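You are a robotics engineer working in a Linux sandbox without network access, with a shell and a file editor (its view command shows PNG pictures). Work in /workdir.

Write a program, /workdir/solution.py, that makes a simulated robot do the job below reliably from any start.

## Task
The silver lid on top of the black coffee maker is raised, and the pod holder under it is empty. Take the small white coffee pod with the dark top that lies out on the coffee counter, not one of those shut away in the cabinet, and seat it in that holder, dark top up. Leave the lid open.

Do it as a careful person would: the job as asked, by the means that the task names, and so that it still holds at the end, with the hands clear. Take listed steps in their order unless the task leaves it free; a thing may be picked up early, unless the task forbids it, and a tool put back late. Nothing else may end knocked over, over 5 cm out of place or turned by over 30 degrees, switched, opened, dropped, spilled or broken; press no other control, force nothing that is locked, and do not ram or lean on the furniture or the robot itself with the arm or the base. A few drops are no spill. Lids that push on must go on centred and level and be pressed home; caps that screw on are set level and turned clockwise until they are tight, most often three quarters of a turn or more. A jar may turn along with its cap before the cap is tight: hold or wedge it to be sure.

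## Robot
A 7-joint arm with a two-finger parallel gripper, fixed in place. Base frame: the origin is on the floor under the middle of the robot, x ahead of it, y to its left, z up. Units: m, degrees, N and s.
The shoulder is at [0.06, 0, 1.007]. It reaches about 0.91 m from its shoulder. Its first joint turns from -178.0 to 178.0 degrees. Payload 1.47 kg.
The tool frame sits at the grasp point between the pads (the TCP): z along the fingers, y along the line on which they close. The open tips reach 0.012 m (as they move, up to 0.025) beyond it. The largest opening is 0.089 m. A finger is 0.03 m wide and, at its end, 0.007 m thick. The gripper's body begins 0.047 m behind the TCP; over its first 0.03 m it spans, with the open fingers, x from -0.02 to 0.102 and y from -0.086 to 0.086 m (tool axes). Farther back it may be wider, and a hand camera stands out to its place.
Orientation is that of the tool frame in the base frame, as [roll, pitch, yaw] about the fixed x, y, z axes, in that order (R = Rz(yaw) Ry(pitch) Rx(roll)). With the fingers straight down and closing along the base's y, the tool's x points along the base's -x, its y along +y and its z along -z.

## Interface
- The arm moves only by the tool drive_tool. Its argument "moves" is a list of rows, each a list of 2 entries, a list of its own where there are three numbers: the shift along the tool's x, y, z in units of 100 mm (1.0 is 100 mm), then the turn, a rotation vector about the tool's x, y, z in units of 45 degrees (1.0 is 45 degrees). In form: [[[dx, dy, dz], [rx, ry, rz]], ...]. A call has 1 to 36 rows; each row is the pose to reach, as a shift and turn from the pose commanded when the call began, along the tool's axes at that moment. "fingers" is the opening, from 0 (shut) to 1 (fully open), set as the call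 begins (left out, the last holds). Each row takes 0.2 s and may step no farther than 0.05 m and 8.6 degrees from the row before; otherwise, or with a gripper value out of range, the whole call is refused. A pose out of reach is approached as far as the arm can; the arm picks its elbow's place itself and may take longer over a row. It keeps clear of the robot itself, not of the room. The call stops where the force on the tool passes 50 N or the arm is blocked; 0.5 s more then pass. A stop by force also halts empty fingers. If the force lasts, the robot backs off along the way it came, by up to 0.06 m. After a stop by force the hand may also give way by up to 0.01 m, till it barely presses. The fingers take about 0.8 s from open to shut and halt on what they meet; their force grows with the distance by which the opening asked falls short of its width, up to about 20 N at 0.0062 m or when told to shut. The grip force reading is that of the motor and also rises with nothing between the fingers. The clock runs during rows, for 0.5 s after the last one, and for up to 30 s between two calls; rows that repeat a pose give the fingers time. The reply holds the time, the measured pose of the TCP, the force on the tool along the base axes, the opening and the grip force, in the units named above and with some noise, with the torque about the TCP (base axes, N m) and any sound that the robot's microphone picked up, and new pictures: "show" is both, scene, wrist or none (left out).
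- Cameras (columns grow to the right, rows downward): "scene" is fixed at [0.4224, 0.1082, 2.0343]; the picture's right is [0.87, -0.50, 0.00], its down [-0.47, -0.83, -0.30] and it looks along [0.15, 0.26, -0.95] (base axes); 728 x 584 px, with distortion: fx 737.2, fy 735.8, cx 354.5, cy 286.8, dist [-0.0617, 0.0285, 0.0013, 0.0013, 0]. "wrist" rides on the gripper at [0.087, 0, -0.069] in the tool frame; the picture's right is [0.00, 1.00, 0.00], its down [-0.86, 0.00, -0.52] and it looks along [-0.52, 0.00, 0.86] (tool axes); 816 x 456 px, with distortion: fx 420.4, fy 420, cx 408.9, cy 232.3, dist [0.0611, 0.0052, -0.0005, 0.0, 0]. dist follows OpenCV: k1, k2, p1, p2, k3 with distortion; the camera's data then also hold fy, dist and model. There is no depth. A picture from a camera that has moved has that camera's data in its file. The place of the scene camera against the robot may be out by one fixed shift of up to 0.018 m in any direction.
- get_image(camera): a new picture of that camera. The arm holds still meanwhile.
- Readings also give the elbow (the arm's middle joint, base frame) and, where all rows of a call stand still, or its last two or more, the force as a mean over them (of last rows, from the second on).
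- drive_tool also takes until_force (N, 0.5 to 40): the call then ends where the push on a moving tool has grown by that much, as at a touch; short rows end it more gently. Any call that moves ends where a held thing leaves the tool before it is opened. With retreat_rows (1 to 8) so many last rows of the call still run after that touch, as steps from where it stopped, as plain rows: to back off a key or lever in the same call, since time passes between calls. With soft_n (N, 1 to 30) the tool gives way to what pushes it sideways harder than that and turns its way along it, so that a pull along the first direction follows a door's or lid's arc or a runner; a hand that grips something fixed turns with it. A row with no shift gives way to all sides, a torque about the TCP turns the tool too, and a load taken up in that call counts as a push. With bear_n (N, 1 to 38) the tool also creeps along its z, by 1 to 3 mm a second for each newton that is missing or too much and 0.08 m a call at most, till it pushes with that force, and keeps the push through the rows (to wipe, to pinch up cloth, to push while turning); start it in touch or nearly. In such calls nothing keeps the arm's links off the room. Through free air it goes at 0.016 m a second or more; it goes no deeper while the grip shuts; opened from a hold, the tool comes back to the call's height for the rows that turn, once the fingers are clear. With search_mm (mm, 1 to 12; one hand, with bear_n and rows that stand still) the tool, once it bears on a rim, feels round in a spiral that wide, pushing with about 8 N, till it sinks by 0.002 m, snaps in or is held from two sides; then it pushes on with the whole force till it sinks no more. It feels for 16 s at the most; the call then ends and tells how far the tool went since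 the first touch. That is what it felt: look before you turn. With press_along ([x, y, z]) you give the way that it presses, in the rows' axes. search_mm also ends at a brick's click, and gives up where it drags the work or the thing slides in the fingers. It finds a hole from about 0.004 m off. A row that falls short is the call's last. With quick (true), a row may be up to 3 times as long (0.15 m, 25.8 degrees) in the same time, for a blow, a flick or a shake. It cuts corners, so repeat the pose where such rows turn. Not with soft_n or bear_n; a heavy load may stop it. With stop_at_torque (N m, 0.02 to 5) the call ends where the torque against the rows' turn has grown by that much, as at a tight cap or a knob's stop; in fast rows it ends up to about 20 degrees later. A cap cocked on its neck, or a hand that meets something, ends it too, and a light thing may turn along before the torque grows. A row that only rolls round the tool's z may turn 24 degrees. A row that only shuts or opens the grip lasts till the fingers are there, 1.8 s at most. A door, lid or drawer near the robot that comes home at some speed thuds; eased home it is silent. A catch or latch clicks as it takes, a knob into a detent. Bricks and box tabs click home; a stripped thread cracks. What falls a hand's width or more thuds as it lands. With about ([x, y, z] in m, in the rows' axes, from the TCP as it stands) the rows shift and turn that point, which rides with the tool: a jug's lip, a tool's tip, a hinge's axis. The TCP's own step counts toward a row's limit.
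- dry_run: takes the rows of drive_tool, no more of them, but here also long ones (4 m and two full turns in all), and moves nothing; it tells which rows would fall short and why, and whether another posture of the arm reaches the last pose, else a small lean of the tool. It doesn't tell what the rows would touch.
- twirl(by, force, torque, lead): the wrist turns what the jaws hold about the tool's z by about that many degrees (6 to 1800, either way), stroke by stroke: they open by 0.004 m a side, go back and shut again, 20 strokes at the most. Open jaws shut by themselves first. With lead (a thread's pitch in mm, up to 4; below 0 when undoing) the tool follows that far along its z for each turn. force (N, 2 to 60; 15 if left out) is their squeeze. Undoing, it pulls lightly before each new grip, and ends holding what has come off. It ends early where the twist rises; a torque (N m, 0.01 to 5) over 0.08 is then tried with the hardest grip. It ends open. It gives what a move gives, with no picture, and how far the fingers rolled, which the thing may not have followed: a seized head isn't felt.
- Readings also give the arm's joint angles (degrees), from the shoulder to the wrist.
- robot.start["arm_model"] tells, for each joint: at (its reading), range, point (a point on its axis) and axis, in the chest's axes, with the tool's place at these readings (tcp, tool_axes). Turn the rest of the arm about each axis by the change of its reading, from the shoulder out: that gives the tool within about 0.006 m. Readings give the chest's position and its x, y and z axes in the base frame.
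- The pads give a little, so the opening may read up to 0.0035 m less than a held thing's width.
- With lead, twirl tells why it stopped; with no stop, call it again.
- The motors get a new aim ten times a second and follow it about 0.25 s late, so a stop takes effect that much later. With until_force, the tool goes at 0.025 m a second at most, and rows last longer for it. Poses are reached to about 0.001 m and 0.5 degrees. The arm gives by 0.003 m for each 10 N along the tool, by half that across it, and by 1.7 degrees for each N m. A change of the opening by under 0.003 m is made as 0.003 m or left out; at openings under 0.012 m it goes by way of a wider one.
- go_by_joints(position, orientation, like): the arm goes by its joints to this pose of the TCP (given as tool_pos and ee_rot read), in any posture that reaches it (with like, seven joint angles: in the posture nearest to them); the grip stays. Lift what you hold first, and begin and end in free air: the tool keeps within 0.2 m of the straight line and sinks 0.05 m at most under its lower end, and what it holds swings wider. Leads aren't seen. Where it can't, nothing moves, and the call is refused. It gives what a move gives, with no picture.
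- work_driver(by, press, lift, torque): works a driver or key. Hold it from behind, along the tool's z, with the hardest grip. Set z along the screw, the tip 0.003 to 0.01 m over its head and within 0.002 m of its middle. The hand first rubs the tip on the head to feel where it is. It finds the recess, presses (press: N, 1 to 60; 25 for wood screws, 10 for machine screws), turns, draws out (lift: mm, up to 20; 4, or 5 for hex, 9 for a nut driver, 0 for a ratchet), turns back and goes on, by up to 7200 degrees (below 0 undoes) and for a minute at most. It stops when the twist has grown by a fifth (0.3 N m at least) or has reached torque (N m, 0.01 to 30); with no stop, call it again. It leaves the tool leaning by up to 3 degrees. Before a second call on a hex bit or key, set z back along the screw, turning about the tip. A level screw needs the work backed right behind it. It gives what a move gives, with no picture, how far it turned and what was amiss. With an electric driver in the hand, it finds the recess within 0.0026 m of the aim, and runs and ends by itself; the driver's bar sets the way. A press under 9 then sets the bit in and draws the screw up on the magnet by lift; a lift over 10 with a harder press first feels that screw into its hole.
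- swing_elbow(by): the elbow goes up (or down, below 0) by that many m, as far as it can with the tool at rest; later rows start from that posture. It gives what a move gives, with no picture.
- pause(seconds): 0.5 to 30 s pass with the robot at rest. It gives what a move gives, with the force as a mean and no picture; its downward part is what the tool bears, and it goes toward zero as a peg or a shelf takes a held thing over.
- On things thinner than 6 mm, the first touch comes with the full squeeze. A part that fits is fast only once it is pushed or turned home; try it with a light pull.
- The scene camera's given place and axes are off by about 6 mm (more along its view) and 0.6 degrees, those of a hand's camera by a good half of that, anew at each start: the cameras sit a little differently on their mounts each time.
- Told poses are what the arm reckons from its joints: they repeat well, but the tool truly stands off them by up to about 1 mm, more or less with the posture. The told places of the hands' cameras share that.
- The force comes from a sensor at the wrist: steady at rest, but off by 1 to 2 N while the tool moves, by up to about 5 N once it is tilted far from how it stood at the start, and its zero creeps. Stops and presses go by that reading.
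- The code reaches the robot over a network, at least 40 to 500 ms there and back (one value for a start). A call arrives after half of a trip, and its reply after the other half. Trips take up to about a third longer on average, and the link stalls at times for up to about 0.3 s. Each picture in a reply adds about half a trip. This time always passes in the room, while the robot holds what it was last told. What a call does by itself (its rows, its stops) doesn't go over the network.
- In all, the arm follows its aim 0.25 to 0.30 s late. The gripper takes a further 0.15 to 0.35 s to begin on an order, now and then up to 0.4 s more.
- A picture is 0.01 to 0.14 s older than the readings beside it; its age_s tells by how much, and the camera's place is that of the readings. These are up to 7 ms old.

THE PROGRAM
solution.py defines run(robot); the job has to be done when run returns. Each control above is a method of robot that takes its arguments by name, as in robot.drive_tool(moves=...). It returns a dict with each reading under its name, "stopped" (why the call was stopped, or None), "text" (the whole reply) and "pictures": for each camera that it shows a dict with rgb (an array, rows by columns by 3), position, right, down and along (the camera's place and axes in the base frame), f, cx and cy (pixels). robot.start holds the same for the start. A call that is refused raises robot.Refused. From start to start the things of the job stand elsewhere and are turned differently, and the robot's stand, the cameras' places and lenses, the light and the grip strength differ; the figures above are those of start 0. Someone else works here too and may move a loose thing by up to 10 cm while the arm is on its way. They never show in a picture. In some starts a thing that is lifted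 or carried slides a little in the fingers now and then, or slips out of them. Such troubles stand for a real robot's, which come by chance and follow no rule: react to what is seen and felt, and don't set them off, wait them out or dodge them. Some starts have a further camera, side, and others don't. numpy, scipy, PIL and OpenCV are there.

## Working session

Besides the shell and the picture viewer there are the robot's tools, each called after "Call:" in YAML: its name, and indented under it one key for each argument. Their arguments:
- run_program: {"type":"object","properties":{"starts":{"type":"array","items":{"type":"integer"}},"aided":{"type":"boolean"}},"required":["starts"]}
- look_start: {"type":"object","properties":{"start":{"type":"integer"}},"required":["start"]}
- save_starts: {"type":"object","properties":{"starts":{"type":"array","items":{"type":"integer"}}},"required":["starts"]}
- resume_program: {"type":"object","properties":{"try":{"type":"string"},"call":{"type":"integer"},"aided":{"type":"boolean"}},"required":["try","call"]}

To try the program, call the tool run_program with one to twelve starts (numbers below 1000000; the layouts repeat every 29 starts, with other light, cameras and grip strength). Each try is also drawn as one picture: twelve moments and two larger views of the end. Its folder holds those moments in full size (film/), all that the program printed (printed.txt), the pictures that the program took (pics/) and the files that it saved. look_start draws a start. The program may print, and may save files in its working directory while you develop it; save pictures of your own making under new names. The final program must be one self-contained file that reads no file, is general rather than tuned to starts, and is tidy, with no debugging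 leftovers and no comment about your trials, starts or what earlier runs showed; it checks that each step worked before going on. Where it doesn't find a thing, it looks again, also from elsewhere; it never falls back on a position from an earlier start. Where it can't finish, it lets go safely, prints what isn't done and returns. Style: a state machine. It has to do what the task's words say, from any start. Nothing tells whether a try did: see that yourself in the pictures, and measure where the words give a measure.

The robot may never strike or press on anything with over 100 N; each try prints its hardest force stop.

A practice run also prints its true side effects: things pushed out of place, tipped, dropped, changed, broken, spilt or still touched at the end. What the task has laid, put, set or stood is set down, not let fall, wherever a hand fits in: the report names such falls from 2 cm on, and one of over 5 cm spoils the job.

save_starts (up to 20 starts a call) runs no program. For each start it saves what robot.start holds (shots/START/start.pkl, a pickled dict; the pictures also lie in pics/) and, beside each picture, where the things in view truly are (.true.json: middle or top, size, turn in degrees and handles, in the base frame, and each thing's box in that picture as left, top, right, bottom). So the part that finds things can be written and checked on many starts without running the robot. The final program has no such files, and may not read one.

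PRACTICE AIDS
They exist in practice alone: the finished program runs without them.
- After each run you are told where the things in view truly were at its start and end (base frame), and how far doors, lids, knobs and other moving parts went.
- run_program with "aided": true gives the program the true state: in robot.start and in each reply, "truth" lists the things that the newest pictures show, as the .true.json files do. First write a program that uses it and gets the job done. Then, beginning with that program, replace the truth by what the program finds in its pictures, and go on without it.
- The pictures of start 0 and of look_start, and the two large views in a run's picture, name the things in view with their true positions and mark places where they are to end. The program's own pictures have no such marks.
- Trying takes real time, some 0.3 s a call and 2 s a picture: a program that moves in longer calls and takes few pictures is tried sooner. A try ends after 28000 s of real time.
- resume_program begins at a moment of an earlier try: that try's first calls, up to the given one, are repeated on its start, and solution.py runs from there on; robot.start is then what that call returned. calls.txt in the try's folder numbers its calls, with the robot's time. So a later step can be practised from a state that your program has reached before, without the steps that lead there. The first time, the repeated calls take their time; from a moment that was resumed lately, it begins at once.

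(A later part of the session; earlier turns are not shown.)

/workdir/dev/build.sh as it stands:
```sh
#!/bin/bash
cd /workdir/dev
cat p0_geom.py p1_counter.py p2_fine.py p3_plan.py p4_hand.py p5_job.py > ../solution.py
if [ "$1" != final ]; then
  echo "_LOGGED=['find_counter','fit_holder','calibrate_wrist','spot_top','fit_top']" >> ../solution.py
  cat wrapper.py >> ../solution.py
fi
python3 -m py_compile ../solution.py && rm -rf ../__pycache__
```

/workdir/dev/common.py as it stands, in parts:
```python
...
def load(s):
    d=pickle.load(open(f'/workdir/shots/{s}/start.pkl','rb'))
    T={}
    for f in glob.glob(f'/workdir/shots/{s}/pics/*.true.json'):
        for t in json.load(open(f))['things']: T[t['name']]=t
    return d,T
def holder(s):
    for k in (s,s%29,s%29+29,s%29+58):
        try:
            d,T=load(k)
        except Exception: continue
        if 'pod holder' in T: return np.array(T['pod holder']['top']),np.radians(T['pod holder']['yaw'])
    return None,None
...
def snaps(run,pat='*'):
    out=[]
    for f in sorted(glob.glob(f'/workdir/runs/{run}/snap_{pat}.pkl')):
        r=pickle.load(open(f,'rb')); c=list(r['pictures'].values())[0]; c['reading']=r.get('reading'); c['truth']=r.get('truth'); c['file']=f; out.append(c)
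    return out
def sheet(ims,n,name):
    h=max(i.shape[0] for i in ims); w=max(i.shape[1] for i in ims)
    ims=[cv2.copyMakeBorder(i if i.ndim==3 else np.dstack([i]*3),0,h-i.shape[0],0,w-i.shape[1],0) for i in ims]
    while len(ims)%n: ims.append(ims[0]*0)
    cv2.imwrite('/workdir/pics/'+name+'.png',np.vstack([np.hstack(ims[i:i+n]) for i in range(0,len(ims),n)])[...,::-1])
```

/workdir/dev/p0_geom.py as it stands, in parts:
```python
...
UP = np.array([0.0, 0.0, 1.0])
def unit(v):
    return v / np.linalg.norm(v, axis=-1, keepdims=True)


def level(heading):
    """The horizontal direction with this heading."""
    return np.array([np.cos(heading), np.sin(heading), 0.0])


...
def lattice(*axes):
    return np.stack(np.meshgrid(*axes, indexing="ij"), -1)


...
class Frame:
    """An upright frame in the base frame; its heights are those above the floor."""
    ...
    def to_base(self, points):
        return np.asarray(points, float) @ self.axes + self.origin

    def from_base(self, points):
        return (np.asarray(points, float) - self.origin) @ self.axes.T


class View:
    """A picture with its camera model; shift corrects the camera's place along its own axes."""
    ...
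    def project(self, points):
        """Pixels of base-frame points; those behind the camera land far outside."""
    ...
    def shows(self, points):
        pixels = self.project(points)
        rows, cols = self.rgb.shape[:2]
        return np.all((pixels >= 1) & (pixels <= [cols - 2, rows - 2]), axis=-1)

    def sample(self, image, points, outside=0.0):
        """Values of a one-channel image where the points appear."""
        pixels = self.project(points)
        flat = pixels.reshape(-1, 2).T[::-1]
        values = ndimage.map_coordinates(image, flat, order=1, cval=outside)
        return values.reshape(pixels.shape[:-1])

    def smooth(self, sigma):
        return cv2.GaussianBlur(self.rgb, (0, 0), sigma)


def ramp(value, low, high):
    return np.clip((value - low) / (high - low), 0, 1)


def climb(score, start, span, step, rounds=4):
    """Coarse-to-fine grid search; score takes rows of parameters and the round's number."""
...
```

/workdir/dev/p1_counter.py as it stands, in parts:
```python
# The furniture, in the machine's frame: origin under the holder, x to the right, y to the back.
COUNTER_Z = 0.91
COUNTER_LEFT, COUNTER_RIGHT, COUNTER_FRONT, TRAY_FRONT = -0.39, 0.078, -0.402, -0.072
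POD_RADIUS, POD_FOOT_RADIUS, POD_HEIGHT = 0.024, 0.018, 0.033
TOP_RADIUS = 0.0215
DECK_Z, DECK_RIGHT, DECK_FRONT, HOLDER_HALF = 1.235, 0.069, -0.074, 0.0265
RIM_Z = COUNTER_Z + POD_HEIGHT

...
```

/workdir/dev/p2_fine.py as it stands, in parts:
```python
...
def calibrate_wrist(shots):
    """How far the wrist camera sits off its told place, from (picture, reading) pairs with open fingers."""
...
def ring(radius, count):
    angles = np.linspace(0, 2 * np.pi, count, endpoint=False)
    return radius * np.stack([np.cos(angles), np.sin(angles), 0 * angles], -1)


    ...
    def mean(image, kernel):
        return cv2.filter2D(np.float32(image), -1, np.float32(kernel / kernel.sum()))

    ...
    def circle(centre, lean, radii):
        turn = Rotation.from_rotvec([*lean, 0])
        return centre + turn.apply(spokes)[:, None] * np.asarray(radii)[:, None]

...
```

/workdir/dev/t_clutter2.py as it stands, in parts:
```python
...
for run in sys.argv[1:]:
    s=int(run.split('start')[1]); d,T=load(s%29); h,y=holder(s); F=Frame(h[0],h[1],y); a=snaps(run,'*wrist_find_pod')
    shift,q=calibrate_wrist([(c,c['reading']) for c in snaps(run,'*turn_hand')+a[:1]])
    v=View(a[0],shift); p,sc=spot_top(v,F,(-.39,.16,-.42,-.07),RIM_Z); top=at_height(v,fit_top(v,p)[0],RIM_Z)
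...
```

Call:
run_program:
  starts: [10,12,13,16]
  aided: true

```text
start 10: the program ran to its end; ended at 54 s after 34 calls; force stops 0; side effects: none; picture: runs/010_start10/film.png
truly, at the start (base frame, m): coffee pod middle [0.574, 0.264, 0.926], turned 179.0 degrees; pod holder top [0.723, 0.436, 1.2], turned -45.0 degrees; toothpick jar middle [0.382, 0.339, 0.953], turned -45.0 degrees; oven light switch middle [0.507, 0.05, 0.828], slid to -0.0 (shut 0.0, open 0.014)
truly, at the end (base frame, m): coffee pod middle [0.619, 0.403, 0.93], turned 49.0 degrees; pod holder top [0.723, 0.436, 1.2], turned -45.0 degrees; coffee stop key middle [0.567, 0.482, 1.239], slid to -0.0 (shut 0.0, open 0.003); cup key middle [0.546, 0.503, 1.239], slid to -0.0 (shut 0.0, open 0.003); toothpick jar middle [0.382, 0.339, 0.953], turned -45.0 degrees; front left burner grate middle [0.727, 0.065, 0.932], turned -45.0 degrees; pot key middle [0.524, 0.524, 1.239], slid to -0.0 (shut 0.0, open 0.003); filter drawer middle [0.601, 0.528, 1.177], slid to 0.0 (shut 0.0, open 0.125); pod lid middle [0.761, 0.483, 1.323], turned to 85.0 degrees (shut 0.0, open 85.0); oven light switch middle [0.507, 0.05, 0.828], slid to -0.0 (shut 0.0, open 0.014); front left burner knob middle [0.556, -0.002, 0.838], turned to 0.0 degrees (shut 0.0, open 200.0); coffee carafe middle [0.609, 0.533, 1.011], turned 55.0 degrees; tall mug middle [0.296, 0.451, 0.974], turned -107.0 degrees
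truly, parts that move: oven light switch slides from 0 (shut) to 14 (open) mm: -0 at the start, -0 to -0 on the way, -0 at the end; coffee stop key slides from 0 (shut) to 3 (open) mm: -0 at the start, -0 to -0 on the way, -0 at the end; cup key slides from 0 (shut) to 3 (open) mm: -0 at the start, -0 to -0 on the way, -0 at the end; pot key slides from 0 (shut) to 3 (open) mm: -0 at the start, -0 to -0 on the way, -0 at the end; filter drawer slides from 0 (shut) to 125 (open) mm: 0 at the start, 0 to 0 on the way, 0 at the end; pod lid turns from 0 (shut) to 85 (open) degrees: 85 at the start, 85 to 85 on the way, 85 at the end; oven timer dial turns from 0 (shut) to 270 (open) degrees: 0 at the start, 0 to 0 on the way, 0 at the end; front left burner knob turns from 0 (shut) to 200 (open) degrees: 0 at the start, 0 to 0 on the way, 0 at the end
Not done: the pod is not seated in the holder, because the pod was not found on the counter.
['carry[the pod slipped out of the fingers]', 'find_pod[the pod was not found on the counter]', 'give_up[the pod was not found on the counter]']

start 12: the program ran to its end; ended at 36 s after 18 calls; force stops 0; side effects: none; picture: runs/010_start12/film.png
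truly, at the start (base frame, m): coffee pod middle [0.556, 0.186, 0.926], turned 40.0 degrees; pod holder top [0.723, 0.436, 1.2], turned -45.0 degrees; oven light switch middle [0.507, 0.05, 0.828], slid to -0.0 (shut 0.0, open 0.014)
truly, at the end (base frame, m): coffee pod middle [0.556, 0.186, 0.926], turned 40.0 degrees; pod holder top [0.723, 0.436, 1.2], turned -45.0 degrees; coffee stop key middle [0.567, 0.482, 1.239], slid to -0.0 (shut 0.0, open 0.003); cup key middle [0.546, 0.503, 1.239], slid to -0.0 (shut 0.0, open 0.003); toothpick jar middle [0.382, 0.339, 0.953], turned -45.0 degrees; front left burner grate middle [0.727, 0.065, 0.932], turned -45.0 degrees; pot key middle [0.524, 0.524, 1.239], slid to -0.0 (shut 0.0, open 0.003); filter drawer middle [0.601, 0.528, 1.177], slid to 0.0 (shut 0.0, open 0.125); pod lid middle [0.761, 0.483, 1.323], turned to 85.0 degrees (shut 0.0, open 85.0); oven light switch middle [0.507, 0.05, 0.828], slid to -0.0 (shut 0.0, open 0.014); front left burner knob middle [0.556, -0.002, 0.838], turned to 0.0 degrees (shut 0.0, open 200.0); coffee carafe middle [0.609, 0.533, 1.011], turned 55.0 degrees; tall mug middle [0.296, 0.451, 0.974], turned -107.0 degrees
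truly, parts that move: oven light switch slides from 0 (shut) to 14 (open) mm: -0 at the start, -0 to -0 on the way, -0 at the end; coffee stop key slides from 0 (shut) to 3 (open) mm: -0 at the start, -0 to -0 on the way, -0 at the end; cup key slides from 0 (shut) to 3 (open) mm: -0 at the start, -0 to -0 on the way, -0 at the end; pot key slides from 0 (shut) to 3 (open) mm: -0 at the start, -0 to -0 on the way, -0 at the end; filter drawer slides from 0 (shut) to 125 (open) mm: 0 at the start, 0 to 0 on the way, 0 at the end; pod lid turns from 0 (shut) to 85 (open) degrees: 85 at the start, 85 to 85 on the way, 85 at the end; oven timer dial turns from 0 (shut) to 270 (open) degrees: 0 at the start, 0 to 0 on the way, 0 at the end; front left burner knob turns from 0 (shut) to 200 (open) degrees: 0 at the start, 0 to 0 on the way, 0 at the end
Not done: the pod is not seated in the holder, because the hand has no way to the pod.
['find_pod[the hand has no way to the pod]', 'give_up[the hand has no way to the pod]']

start 13: the program ran to its end; ended at 58 s after 34 calls; force stops 0; side effects: none; picture: runs/010_start13/film.png
truly, at the start (base frame, m): coffee pod middle [0.417, 0.245, 0.926], turned -34.0 degrees; pod holder top [0.652, 0.365, 1.2], turned -45.0 degrees; toothpick jar middle [0.311, 0.269, 0.953], turned -45.0 degrees; oven light switch middle [0.436, -0.021, 0.828], slid to -0.0 (shut 0.0, open 0.014); front left burner knob middle [0.486, -0.073, 0.838], turned to 0.0 degrees (shut 0.0, open 200.0); coffee stop key middle [0.496, 0.411, 1.239], slid to -0.0 (shut 0.0, open 0.003); front left burner grate middle [0.656, -0.006, 0.932], turned -45.0 degrees
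truly, at the end (base frame, m): coffee pod middle [0.652, 0.364, 1.216], turned -62.0 degrees; pod holder top [0.652, 0.365, 1.2], turned -45.0 degrees; coffee stop key middle [0.496, 0.411, 1.239], slid to -0.0 (shut 0.0, open 0.003); cup key middle [0.475, 0.432, 1.239], slid to -0.0 (shut 0.0, open 0.003); pot key middle [0.454, 0.454, 1.239], slid to -0.0 (shut 0.0, open 0.003); filter drawer middle [0.531, 0.457, 1.177], slid to 0.0 (shut 0.0, open 0.125); toothpick jar middle [0.311, 0.269, 0.953], turned -45.0 degrees; pod lid middle [0.691, 0.412, 1.323], turned to 85.0 degrees (shut 0.0, open 85.0); house rules magnet middle [0.183, 0.453, 1.455], turned 45.0 degrees; tall mug middle [0.226, 0.38, 0.974], turned -107.0 degrees; mug middle [0.341, 0.447, 0.961], turned -70.0 degrees
truly, parts that move: oven light switch slides from 0 (shut) to 14 (open) mm: -0 at the start, -0 to -0 on the way, -0 at the end; front left burner knob turns from 0 (shut) to 200 (open) degrees: 0 at the start, 0 to 0 on the way, 0 at the end; coffee stop key slides from 0 (shut) to 3 (open) mm: -0 at the start, -0 to -0 on the way, -0 at the end; cup key slides from 0 (shut) to 3 (open) mm: -0 at the start, -0 to -0 on the way, -0 at the end; pot key slides from 0 (shut) to 3 (open) mm: -0 at the start, -0 to -0 on the way, -0 at the end; filter drawer slides from 0 (shut) to 125 (open) mm: 0 at the start, 0 to 0 on the way, 0 at the end; pod lid turns from 0 (shut) to 85 (open) degrees: 85 at the start, 85 to 85 on the way, 85 at the end; oven timer dial turns from 0 (shut) to 270 (open) degrees: 0 at the start, 0 to 0 on the way, 0 at the end
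The pod is seated in the holder, dark top up.
[]

start 16: the program ran to its end; ended at 62 s after 34 calls; force stops 0; side effects: none; picture: runs/010_start16/film.png
truly, at the start (base frame, m): coffee pod middle [0.433, 0.317, 0.926], turned 119.0 degrees; pod holder top [0.687, 0.4, 1.2], turned -45.0 degrees; toothpick jar middle [0.346, 0.304, 0.953], turned -45.0 degrees; oven light switch middle [0.471, 0.014, 0.828], slid to -0.0 (shut 0.0, open 0.014); front left burner knob middle [0.521, -0.038, 0.838], turned to 0.0 degrees (shut 0.0, open 200.0)
truly, at the end (base frame, m): coffee pod middle [0.687, 0.398, 1.216], turned 59.0 degrees; pod holder top [0.687, 0.4, 1.2], turned -45.0 degrees; coffee stop key middle [0.531, 0.447, 1.239], slid to -0.0 (shut 0.0, open 0.003); cup key middle [0.51, 0.468, 1.239], slid to -0.0 (shut 0.0, open 0.003); pot key middle [0.489, 0.489, 1.239], slid to -0.0 (shut 0.0, open 0.003); filter drawer middle [0.566, 0.492, 1.177], slid to 0.0 (shut 0.0, open 0.125); toothpick jar middle [0.346, 0.304, 0.953], turned -45.0 degrees; pod lid middle [0.726, 0.447, 1.323], turned to 85.0 degrees (shut 0.0, open 85.0); house rules magnet middle [0.219, 0.488, 1.455], turned 45.0 degrees; tall mug middle [0.261, 0.416, 0.974], turned -107.0 degrees
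truly, parts that move: oven light switch slides from 0 (shut) to 14 (open) mm: -0 at the start, -0 to -0 on the way, -0 at the end; front left burner knob turns from 0 (shut) to 200 (open) degrees: 0 at the start, 0 to 0 on the way, 0 at the end; coffee stop key slides from 0 (shut) to 3 (open) mm: -0 at the start, -0 to -0 on the way, -0 at the end; cup key slides from 0 (shut) to 3 (open) mm: -0 at the start, -0 to -0 on the way, -0 at the end; pot key slides from 0 (shut) to 3 (open) mm: -0 at the start, -0 to -0 on the way, -0 at the end; filter drawer slides from 0 (shut) to 125 (open) mm: 0 at the start, 0 to 0 on the way, 0 at the end; pod lid turns from 0 (shut) to 85 (open) degrees: 85 at the start, 85 to 85 on the way, 85 at the end; oven timer dial turns from 0 (shut) to 270 (open) degrees: 0 at the start, 0 to 0 on the way, 0 at the end
The pod is seated in the holder, dark top up.
[]
```

```bash
cd /workdir/runs; for s in 10 13 16; do echo "== $s"; sed -n '/^GRIP/,$p' 010_start$s/log.txt | grep -v -e spot_top -e calibrate -e "dry " -e fit_holder | sed -E 's/ q \[.*elb \[[^]]*\]//' | cut -c1-220 | head -17; done; grep snap 010_start10/log.txt | tail -3; for s in 5 11 16; do grep -h -e " gap 0.04" -e held 00[89]_start$s/log.txt | sed -E 's/.*(gap [0-9. ]*).*/\1/' | cut -c1-50| tr '\n' ' '; echo; done
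```

```text
== 10
GRIP
   21 t 29.6 [0.5712, 0.2629, 0.9416] [179.9, -61.8, 27.8] F [0.4, 0.1, -0.5] gap 0.0699 0.0 
   22 t 31.9 [0.5704, 0.2625, 0.9416] [179.9, -61.8, 27.8] F [0.2, 0.2, -0.2] gap 0.0471 18.0 
CARRY
   23 t 33.5 [0.557, 0.2564, 0.986] [179.9, -62.3, 27.4] F [0.4, -0.2, -0.6] gap 0.0471 18.3 
   24 snap 7 wrist [([0.561, 0.258, 0.971], 0)]
      fit_top ([0.5613, 0.2585, 0.9873], [-0.0066, -0.0042, 1.0]) 0.0s
   25 t 36.6 [0.5664, 0.2751, 1.2564] [179.7, -61.6, 40.6] F [0.2, 0.1, 0.0] gap 0.0432 0.0 stopped in row 13: the held thing left the tool; the commanded pose is now the measured one heard=thud
   trouble: the pod slipped out of the fingers
   held ([0.0034, 0.0001, 0.0036], [0.8798, 0.0008, -0.4754]) ('F', [0.723, 0.4359], np.float64(-44.0))
BACK_OFF
   26 t 38.2 [0.5666, 0.2753, 1.2565] [179.7, -61.7, 40.6] F [0.3, 0.0, -0.4] gap 0.0704 0.2 
FIND_POD
   27 t 40.6 [0.5238, 0.0717, 1.1398] [179.9, -57.1, 91.0] F [-0.3, 0.3, 0.0] gap 0.0888 0.0 
   28 snap 8 wrist [([0.619, 0.403, 0.93], 77)]
      fit_top None 0.0s
   29 t 43.5 [0.4157, 0.2325, 1.1989] [179.7, -40.1, 45.9] F [0.1, 0.0, -0.3] gap 0.0888 0.0 
== 13
GRIP
   19 t 31.5 [0.416, 0.2417, 0.9421] [-179.8, -56.0, 71.3] F [-0.2, -0.9, -0.2] gap 0.0699 0.0 
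   20 t 33.8 [0.416, 0.2417, 0.9421] [-179.8, -56.0, 71.4] F [-0.3, -0.4, -0.3] gap 0.0476 18.1 
CARRY
   21 t 35.6 [0.4119, 0.2305, 0.9866] [-179.9, -55.9, 71.9] F [-0.2, -0.4, -0.6] gap 0.0476 18.2 
   22 snap 7 wrist [([0.413, 0.234, 0.971], 0)]
      fit_top ([0.4131, 0.2352, 0.9882], [0.034, 0.0526, 0.998]) 0.0s
   23 t 39.7 [0.5113, 0.2254, 1.3213] [179.8, -55.9, 45.5] F [-0.3, -0.8, -0.5] gap 0.0473 18.4 
   24 snap 8 wrist [([0.514, 0.227, 1.305], 1)]
      fit_top ([0.5139, 0.2282, 1.3223], [0.0417, 0.0303, 0.9987]) 0.0s
   held ([0.0029, -0.0002, 0.0026], [0.8562, 0.0087, -0.5165]) ('F', [0.6522, 0.3668], np.float64(-44.6))
INSERT
   25 t 43.9 [0.6497, 0.3634, 1.2876] [179.8, -59.0, 45.3] F [0.0, -0.4, -0.8] gap 0.0473 18.0 
   26 snap 9 wrist [([0.654, 0.365, 1.272], 4)]
      fit_top ([0.6519, 0.3663, 1.2892], [-0.0077, -0.0178, 0.9998]) 0.0s
   27 t 45.2 [0.6496, 0.3634, 1.2876] [179.8, -59.0, 45.3] F [-0.2, -0.6, -0.8] gap 0.0473 18.1 
   28 t 47.7 [0.6502, 0.3639, 1.262] [179.9, -59.0, 45.7] F [0.1, -0.7, -0.6] gap 0.0473 17.7 
== 16
GRIP
   19 t 34.1 [0.4334, 0.314, 0.942] [179.7, -56.0, 100.3] F [0.0, -0.7, -0.2] gap 0.0701 0.1 
   20 t 36.6 [0.4335, 0.3139, 0.9422] [179.7, -56.0, 100.3] F [0.0, -0.6, 0.0] gap 0.0477 18.0 
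CARRY
   21 t 38.6 [0.4366, 0.3007, 0.9878] [179.7, -56.1, 100.3] F [0.2, 0.0, -0.6] gap 0.0477 18.1 
   22 snap 7 wrist [([0.436, 0.304, 0.972], 0)]
      fit_top ([0.4361, 0.3045, 0.9885], [-0.0027, 0.0594, 0.9982]) 0.0s
   23 t 43.1 [0.5479, 0.2577, 1.3203] [-179.6, -56.0, 44.7] F [0.3, 0.1, -0.3] gap 0.0471 17.1 
   24 snap 8 wrist [([0.549, 0.26, 1.304], 3)]
      fit_top ([0.549, 0.2595, 1.3209], [0.0498, 0.0003, 0.9988]) 0.0s
   held ([0.0016, -0.0005, 0.0013], [0.8478, 0.0343, -0.5292]) ('F', [0.6878, 0.399], np.float64(-44.8))
INSERT
   25 t 47.7 [0.6858, 0.397, 1.2866] [179.8, -57.7, 45.3] F [0.6, -0.3, -0.8] gap 0.0471 17.0 
   26 snap 9 wrist [([0.688, 0.399, 1.271], 4)]
      fit_top ([0.6869, 0.3988, 1.2876], [-0.0005, -0.0184, 0.9998]) 0.0s
   27 t 49.5 [0.6869, 0.3975, 1.2881] [179.8, -57.7, 45.3] F [0.1, -0.2, -1.0] gap 0.0471 17.5 
   28 t 52.2 [0.6863, 0.3971, 1.2623] [179.9, -57.8, 45.3] F [0.1, -0.4, -0.5] gap 0.0471 17.2 
   30 snap 9 wrist [([0.619, 0.403, 0.93], 77)]
   32 snap 10 wrist [([0.619, 0.403, 0.93], 77)]
   34 snap 11 wrist [([0.619, 0.403, 0.93], 77)]
gap 0.0476 17.4  gap 0.0476 18.0  gap 0.0473 18.2     held ([-0.0106, -0.0006, 0.0149], [0.8976, 0.00 gap 0.0473 17.5  gap 0.0473 18.0  gap 0.0473 17.8     held ([-0.0106, -0.0006, 0.0149], [0.8976, 0.00 
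gap 0.0477 18.4  gap 0.0477 18.4  gap 0.0471 17.8     held ([-0.0107, 0.0001, 0.0153], [0.8391, 0.023 gap 0.0471 18.2  gap 0.0471 17.6  gap 0.0471 17.9     held ([-0.0107, 0.0001, 0.0153], [0.8391, 0.023 
gap 0.0471 18.3  gap 0.0471 18.3  gap 0.0471 18.2     held ([-0.0118, -0.0006, 0.0147], [0.848, 0.016 gap 0.0471 18.0  gap 0.0471 18.3  gap 0.0471 18.4     held ([-0.0118, -0.0006, 0.0147], [0.848, 0.016 
```

```bash
cd /workdir/dev && cat > t_log.py <<'EOF'
from common import *
import sys,re,os
for f in ('p0_geom',): exec(open(f+'.py').read())
for d in sorted(sum([glob.glob(f'/workdir/runs/{r}_start*') for r in sys.argv[1:]],[])):
    t=open(d+'/log.txt').read(); s=int(d.split('start')[-1])
    fr=re.findall(r"fit_holder \(\('F', \[([-\d.]+), ([-\d.]+)\], np.float64\(([-\d.]+)",t)
    if not fr: continue
    F=Frame(float(fr[-1][0]),float(fr[-1][1]),np.radians(float(fr[-1][2])))
    E=F.from_base([eval(e) for e in re.findall(r'elb (\[[^\]]*\])',t)])
    dist=np.hypot(np.maximum(E[:,0]+.39,0),np.maximum(-.52-E[:,1],0))
    pods=re.findall(r'snap \d+ wrist \[\((\[[^\]]*\])',t.split('\nGRIP')[0])
    print(d.split('/')[-1],'elbow-fridge %.2f minz %.2f'%(dist.min(),E[:,2].min()),sorted(set(pods)) if len(set(pods))>1 else '', end=' | ')
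    try: print(np.round(np.array(eval(pods[0]))-load(s)[1]['coffee pod']['centre'],3)[:2])
    except Exception as e: print()
EOF
python3 t_log.py 008 009; python3 -c "
from common import *
a=snaps('010_start10','*wrist*')[8:]
sheet([c['rgb'] for c in a[:4]],2,'t')"
```

```text
008_start1 elbow-fridge 0.28 minz 1.18  | [0. 0.]
008_start2 elbow-fridge 0.24 minz 1.25  | [0. 0.]
008_start3 elbow-fridge 0.27 minz 1.22  | [0. 0.]
008_start4 elbow-fridge 0.31 minz 1.20  | [0. 0.]
008_start5 elbow-fridge 0.28 minz 1.21  | [0. 0.]
008_start6 elbow-fridge 0.31 minz 1.24  | [0. 0.]
008_start7 elbow-fridge 0.13 minz 0.90  | [0. 0.]
008_start8 elbow-fridge 0.38 minz 1.20  | [0. 0.]
009_start10 elbow-fridge 0.20 minz 1.17  | [0. 0.]
009_start11 elbow-fridge 0.26 minz 1.24  | [0. 0.]
009_start12 elbow-fridge 0.22 minz 1.21  | [0. 0.]
009_start13 elbow-fridge 0.27 minz 1.20  | [0. 0.]
009_start14 elbow-fridge 0.19 minz 1.25  | [0. 0.]
009_start15 elbow-fridge 0.30 minz 1.21  | [0. 0.]
009_start16 elbow-fridge 0.26 minz 1.24  | [0. 0.]
009_start17 elbow-fridge 0.25 minz 1.10  | [0. 0.]
009_start18 elbow-fridge 0.25 minz 1.22  | [0. 0.]
009_start19 elbow-fridge 0.21 minz 1.24  | [0. 0.]
009_start7 elbow-fridge 0.29 minz 1.20  | [0. 0.]
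009_start9 elbow-fridge 0.21 minz 1.21  | [0. 0.]
```

View /workdir/pics/t.png

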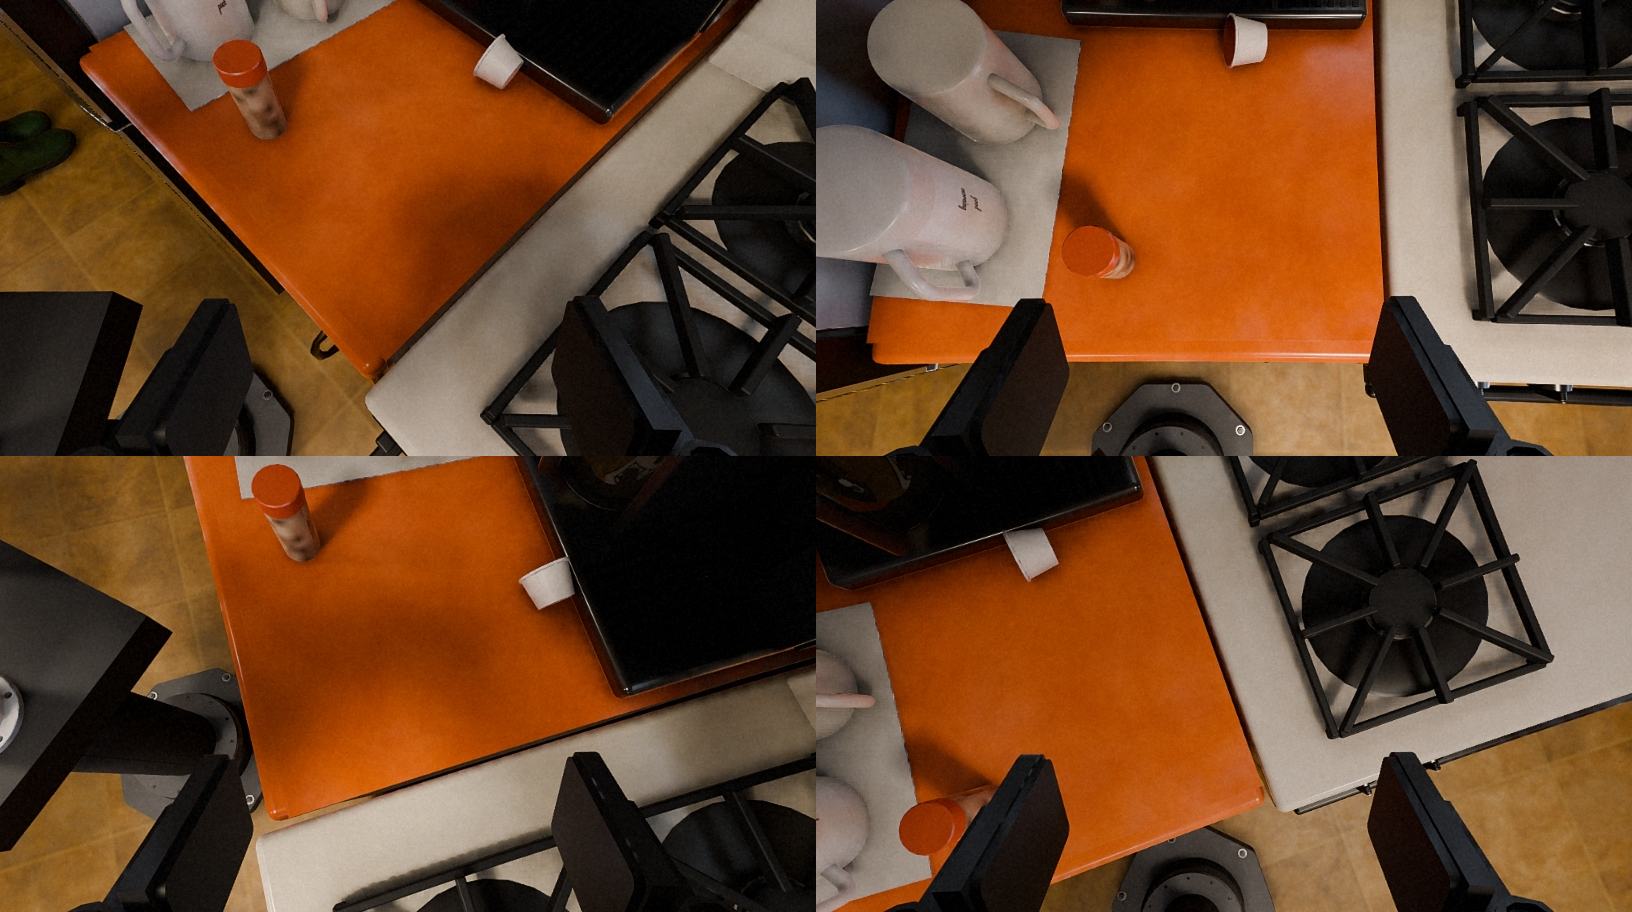

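```bash
cd /workdir/dev && sed -i 's/^POD_RADIUS, POD_FOOT_RADIUS, POD_HEIGHT = 0.024, 0.018, 0.033/POD_RADIUS, POD_FOOT_RADIUS, POD_HEIGHT = 0.024, 0.017, 0.033/' p1_counter.py && cat > p2b_toppled.py <<'EOF'


class Pod:
    """Where the pod is: its middle, and the direction in which its dark top faces."""

    def __init__(self, centre, axis=UP):
        self.centre, self.axis = centre, axis
        self.top = centre + axis * POD_HEIGHT / 2
        self.lean = np.arccos(np.clip(axis[2], -1, 1))
        self.heading = np.arctan2(axis[1], axis[0])
        self.upright, self.on_side = self.lean < np.radians(20), abs(self.lean - np.pi / 2) < np.radians(45)

    def edges(self):
        """Points round its rim and its foot."""
        turn = Rotation.from_rotvec(self.lean * level(self.heading + np.pi / 2))
        return self.top + turn.apply(np.vstack([ring(POD_RADIUS, 24), ring(POD_FOOT_RADIUS, 24) - POD_HEIGHT * UP]))


def pod_likeness(view, images, centres, axes, offset):
    """How well pods at these poses fit a view: an edge all round the outline, white within, and a dark top."""
    tints, pale, dark = images
    centres, axes = centres[:, None], axes[:, None]
    sight = unit(centres - view.origin)
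    across = unit(np.cross(sight, view.axes[1]))
    spokes = ring(1.0, 16)
    ways = spokes[:, :1] * across + spokes[:, 1:2] * np.cross(sight, across)
    along = np.sum(ways * axes, -1, keepdims=True)
    radial = unit(ways - 0.9999 * along * axes)
    rim, foot = POD_HEIGHT / 2 * axes + POD_RADIUS * radial, POD_FOOT_RADIUS * radial - POD_HEIGHT / 2 * axes
    corners = np.where(np.sum((rim - foot) * ways, -1, keepdims=True) > 0, rim, foot)
    sides, outward = np.roll(corners, -1, 1) - corners, unit(ways + np.roll(ways, -1, 1))
    lengths = np.linalg.norm(np.cross(sides, sight), axis=-1)
    edge = 0
    for share in (0.25, 0.75):
        inner, outer = (view.pick(tints, centres + corners + share * sides + d * outward) for d in (-offset, offset))
        step = np.nan_to_num(np.abs(inner - outer).max(-1))
        edge = edge + np.sum(np.tanh(step / 0.35) * lengths, -1) / lengths.sum(-1) / 2

    first = unit(np.cross(axes, [0.6, 0.8, 0.001]))
    radial = spokes[::2, :1] * first + spokes[::2, 1:2] * np.cross(axes, first)
    half = POD_HEIGHT / 2 * axes
    patches = ((dark, half + 0.013 * radial, axes, 1.5), (pale, 0.010 * radial - half, -axes, 0.9),
               (pale, 0.020 * radial, radial - 0.2 * axes, 4.0))  # colour, points, normals, area
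    match = seen = 0
    for image, points, normals, area in patches:
        weights = area * np.maximum(-np.sum(normals * sight, -1) - 0.2, 0) * np.ones(radial.shape[1])
        match = match + np.sum(weights * np.nan_to_num(view.pick(image, centres + points)), -1)
        seen = seen + weights.sum(-1)
    return edge * (match / seen) ** 2


def find_toppled(view, frame, box):
    """The likeliest pod on its side or on its head in a box of the frame, and its likeness."""
    rgb = view.smooth(1.0)
    high, low = rgb.max(-1), rgb.min(-1)
    pale = ramp(low / np.maximum(high, 1), 0.25, 0.45) * ramp(high, 45, 80)
    images = np.log(rgb + 25), pale, ramp(high, 130, 90) * ramp(low, 50, 30)

    def poses(rows, lean):
        x, y, heading = rows.T
        z = np.where(x < COUNTER_RIGHT, COUNTER_Z, STOVE_Z) + (0.020 if lean == SIDE_LEAN else POD_HEIGHT / 2)
        axes = np.c_[np.sin(lean) * np.cos(heading), np.sin(lean) * np.sin(heading), np.cos(lean) + 0 * x]
        return frame.to_base(np.c_[x, y, z]), axes

    places = lattice(np.arange(box[0], box[1], 0.005), np.arange(box[2], box[3], 0.005), [0.0]).reshape(-1, 3)
    centres = poses(places, np.pi)[0]
    places = places[view.shows(centres) & (view.sample(ndimage.maximum_filter(pale, 15), centres) > 0.5)]
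    best = (None, 0.0)
    for lean, turn in ((SIDE_LEAN, np.pi / 6), (np.pi, 0.0)):
        def score(rows, round_):
            return pod_likeness(view, images, *poses(rows, lean), (0.004, 0.003, 0.002, 0.0015)[min(round_, 3)])

        headings = np.arange(0, 2 * np.pi, turn) if turn else [0.0]
        rows = np.vstack([places + [0, 0, heading] for heading in headings])
        for row in rows[np.argsort(-score(rows, 0))[:10]]:
            row, likeness = climb(score, row, [0.005, 0.005, turn], [0.0025, 0.0025, 0.25], rounds=5)
            if likeness > best[1]:
                best = Pod(*(value[0] for value in poses(row[None], lean))), likeness
    return best
EOF
python3 - <<'EOF'
s=open('p0_geom.py').read()
if 'def pick' not in s:
    s=s.replace('''    def smooth(self, sigma):''','''    def pick(self, image, points):
        """Like sample, but from the nearest pixels of an image with any channels; NaN outside it."""
        col, row = np.moveaxis(np.rint(self.project(points)).astype(int), -1, 0)
        inside = (col >= 0) & (col < image.shape[1]) & (row >= 0) & (row < image.shape[0])
        values = image[row * inside, col * inside]
        values[~inside] = np.nan
        return values

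    def smooth(self, sigma):''')
open('p0_geom.py','w').write(s)
s=open('p1_counter.py').read()
s=s.replace("COUNTER_Z = 0.91\n","COUNTER_Z, STOVE_Z = 0.91, 0.915\n").replace("TOP_RADIUS = 0.0215\n","TOP_RADIUS = 0.0215\nSIDE_LEAN = np.radians(77)  # of a pod that lies on its side\n")
open('p1_counter.py','w').write(s)
s=open('build.sh').read().replace('p2_fine.py p3','p2_fine.py p2b_toppled.py p3')
open('build.sh','w').write(s)
EOF
cat > t_top.py <<'EOF'
from common import *
import sys,time
for f in ('p0_geom','p1_counter','p2_fine','p2b_toppled'): exec(open(f+'.py').read())
ims=[]
for run in sys.argv[1:]:
    s=int(run.split('start')[1]); h,y=holder(s); F=Frame(h[0],h[1],y); a=snaps(run,'*wrist_find_pod')
    shift,q=calibrate_wrist([(c,c['reading']) for c in snaps(run,'*turn_hand')+a[:1]])
    for c in a:
        v=View(c,shift); t=time.time(); p,l=find_toppled(v,F,(-.39,.16,-.44,-.08))
        tr=[(t_['centre'],t_['tilt']) for t_ in c['truth'] or [] if t_['name']=='coffee pod']
        print(run,'%.1fs'%(time.time()-t),'%.2f'%l,np.round(p.centre,3),round(np.degrees(p.lean)),round(np.degrees(p.heading)),tr)
        im=c['rgb'].copy(); px=v.project(p.edges()); 
        for q in px: cv2.circle(im,(int(round(q[0])),int(round(q[1]))),0,(0,255,0),-1)
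        x,y_=np.clip(px.mean(0),60,[756,396]).astype(int); ims.append(cv2.resize(im[y_-60:y_+60,x-60:x+60],None,fx=1.6,fy=1.6))
sheet(ims,8,'t')
EOF
python3 t_top.py 009_start10 010_start10 009_start13
```

```text
009_start10 0.8s 0.58 [0.306 0.373 0.93 ] 77 69 [([0.574, 0.264, 0.926], 0)]
009_start10 0.7s 0.60 [0.306 0.372 0.93 ] 77 66 [([0.552, 0.255, 0.926], 0)]
009_start10 0.6s 1.00 [0.577 0.282 0.926] 180 0 []
009_start10 0.9s 0.99 [0.581 0.283 0.926] 180 0 []
009_start10 0.5s 1.00 [0.576 0.28  0.926] 180 0 []
009_start10 0.6s 1.00 [0.582 0.283 0.926] 180 0 []
010_start10 0.9s 0.62 [0.306 0.371 0.93 ] 77 67 [([0.574, 0.264, 0.926], 0)]
010_start10 0.7s 1.00 [0.613 0.409 0.93 ] 77 139 [([0.619, 0.403, 0.93], 77)]
010_start10 0.8s 0.90 [0.618 0.409 0.93 ] 77 144 [([0.619, 0.403, 0.93], 77)]
010_start10 0.5s 0.99 [0.612 0.406 0.93 ] 77 141 [([0.619, 0.403, 0.93], 77)]
010_start10 0.7s 0.97 [0.617 0.407 0.93 ] 77 141 [([0.619, 0.403, 0.93], 77)]
009_start13 0.8s 0.60 [0.312 0.272 0.93 ] 77 174 [([0.417, 0.245, 0.926], 0)]
009_start13 0.7s 0.58 [0.239 0.312 0.926] 180 0 [([0.038, -0.441, 0.017], 180)]
009_start13 0.8s 0.61 [0.308 0.116 0.93 ] 77 148 [([0.038, -0.441, 0.017], 180)]
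009_start13 0.5s 0.60 [0.628 0.199 0.935] 77 -30 [([0.038, -0.441, 0.017], 180)]
009_start13 0.6s 0.66 [0.233 0.313 0.93 ] 77 -142 [([0.038, -0.441, 0.017], 180)]
```

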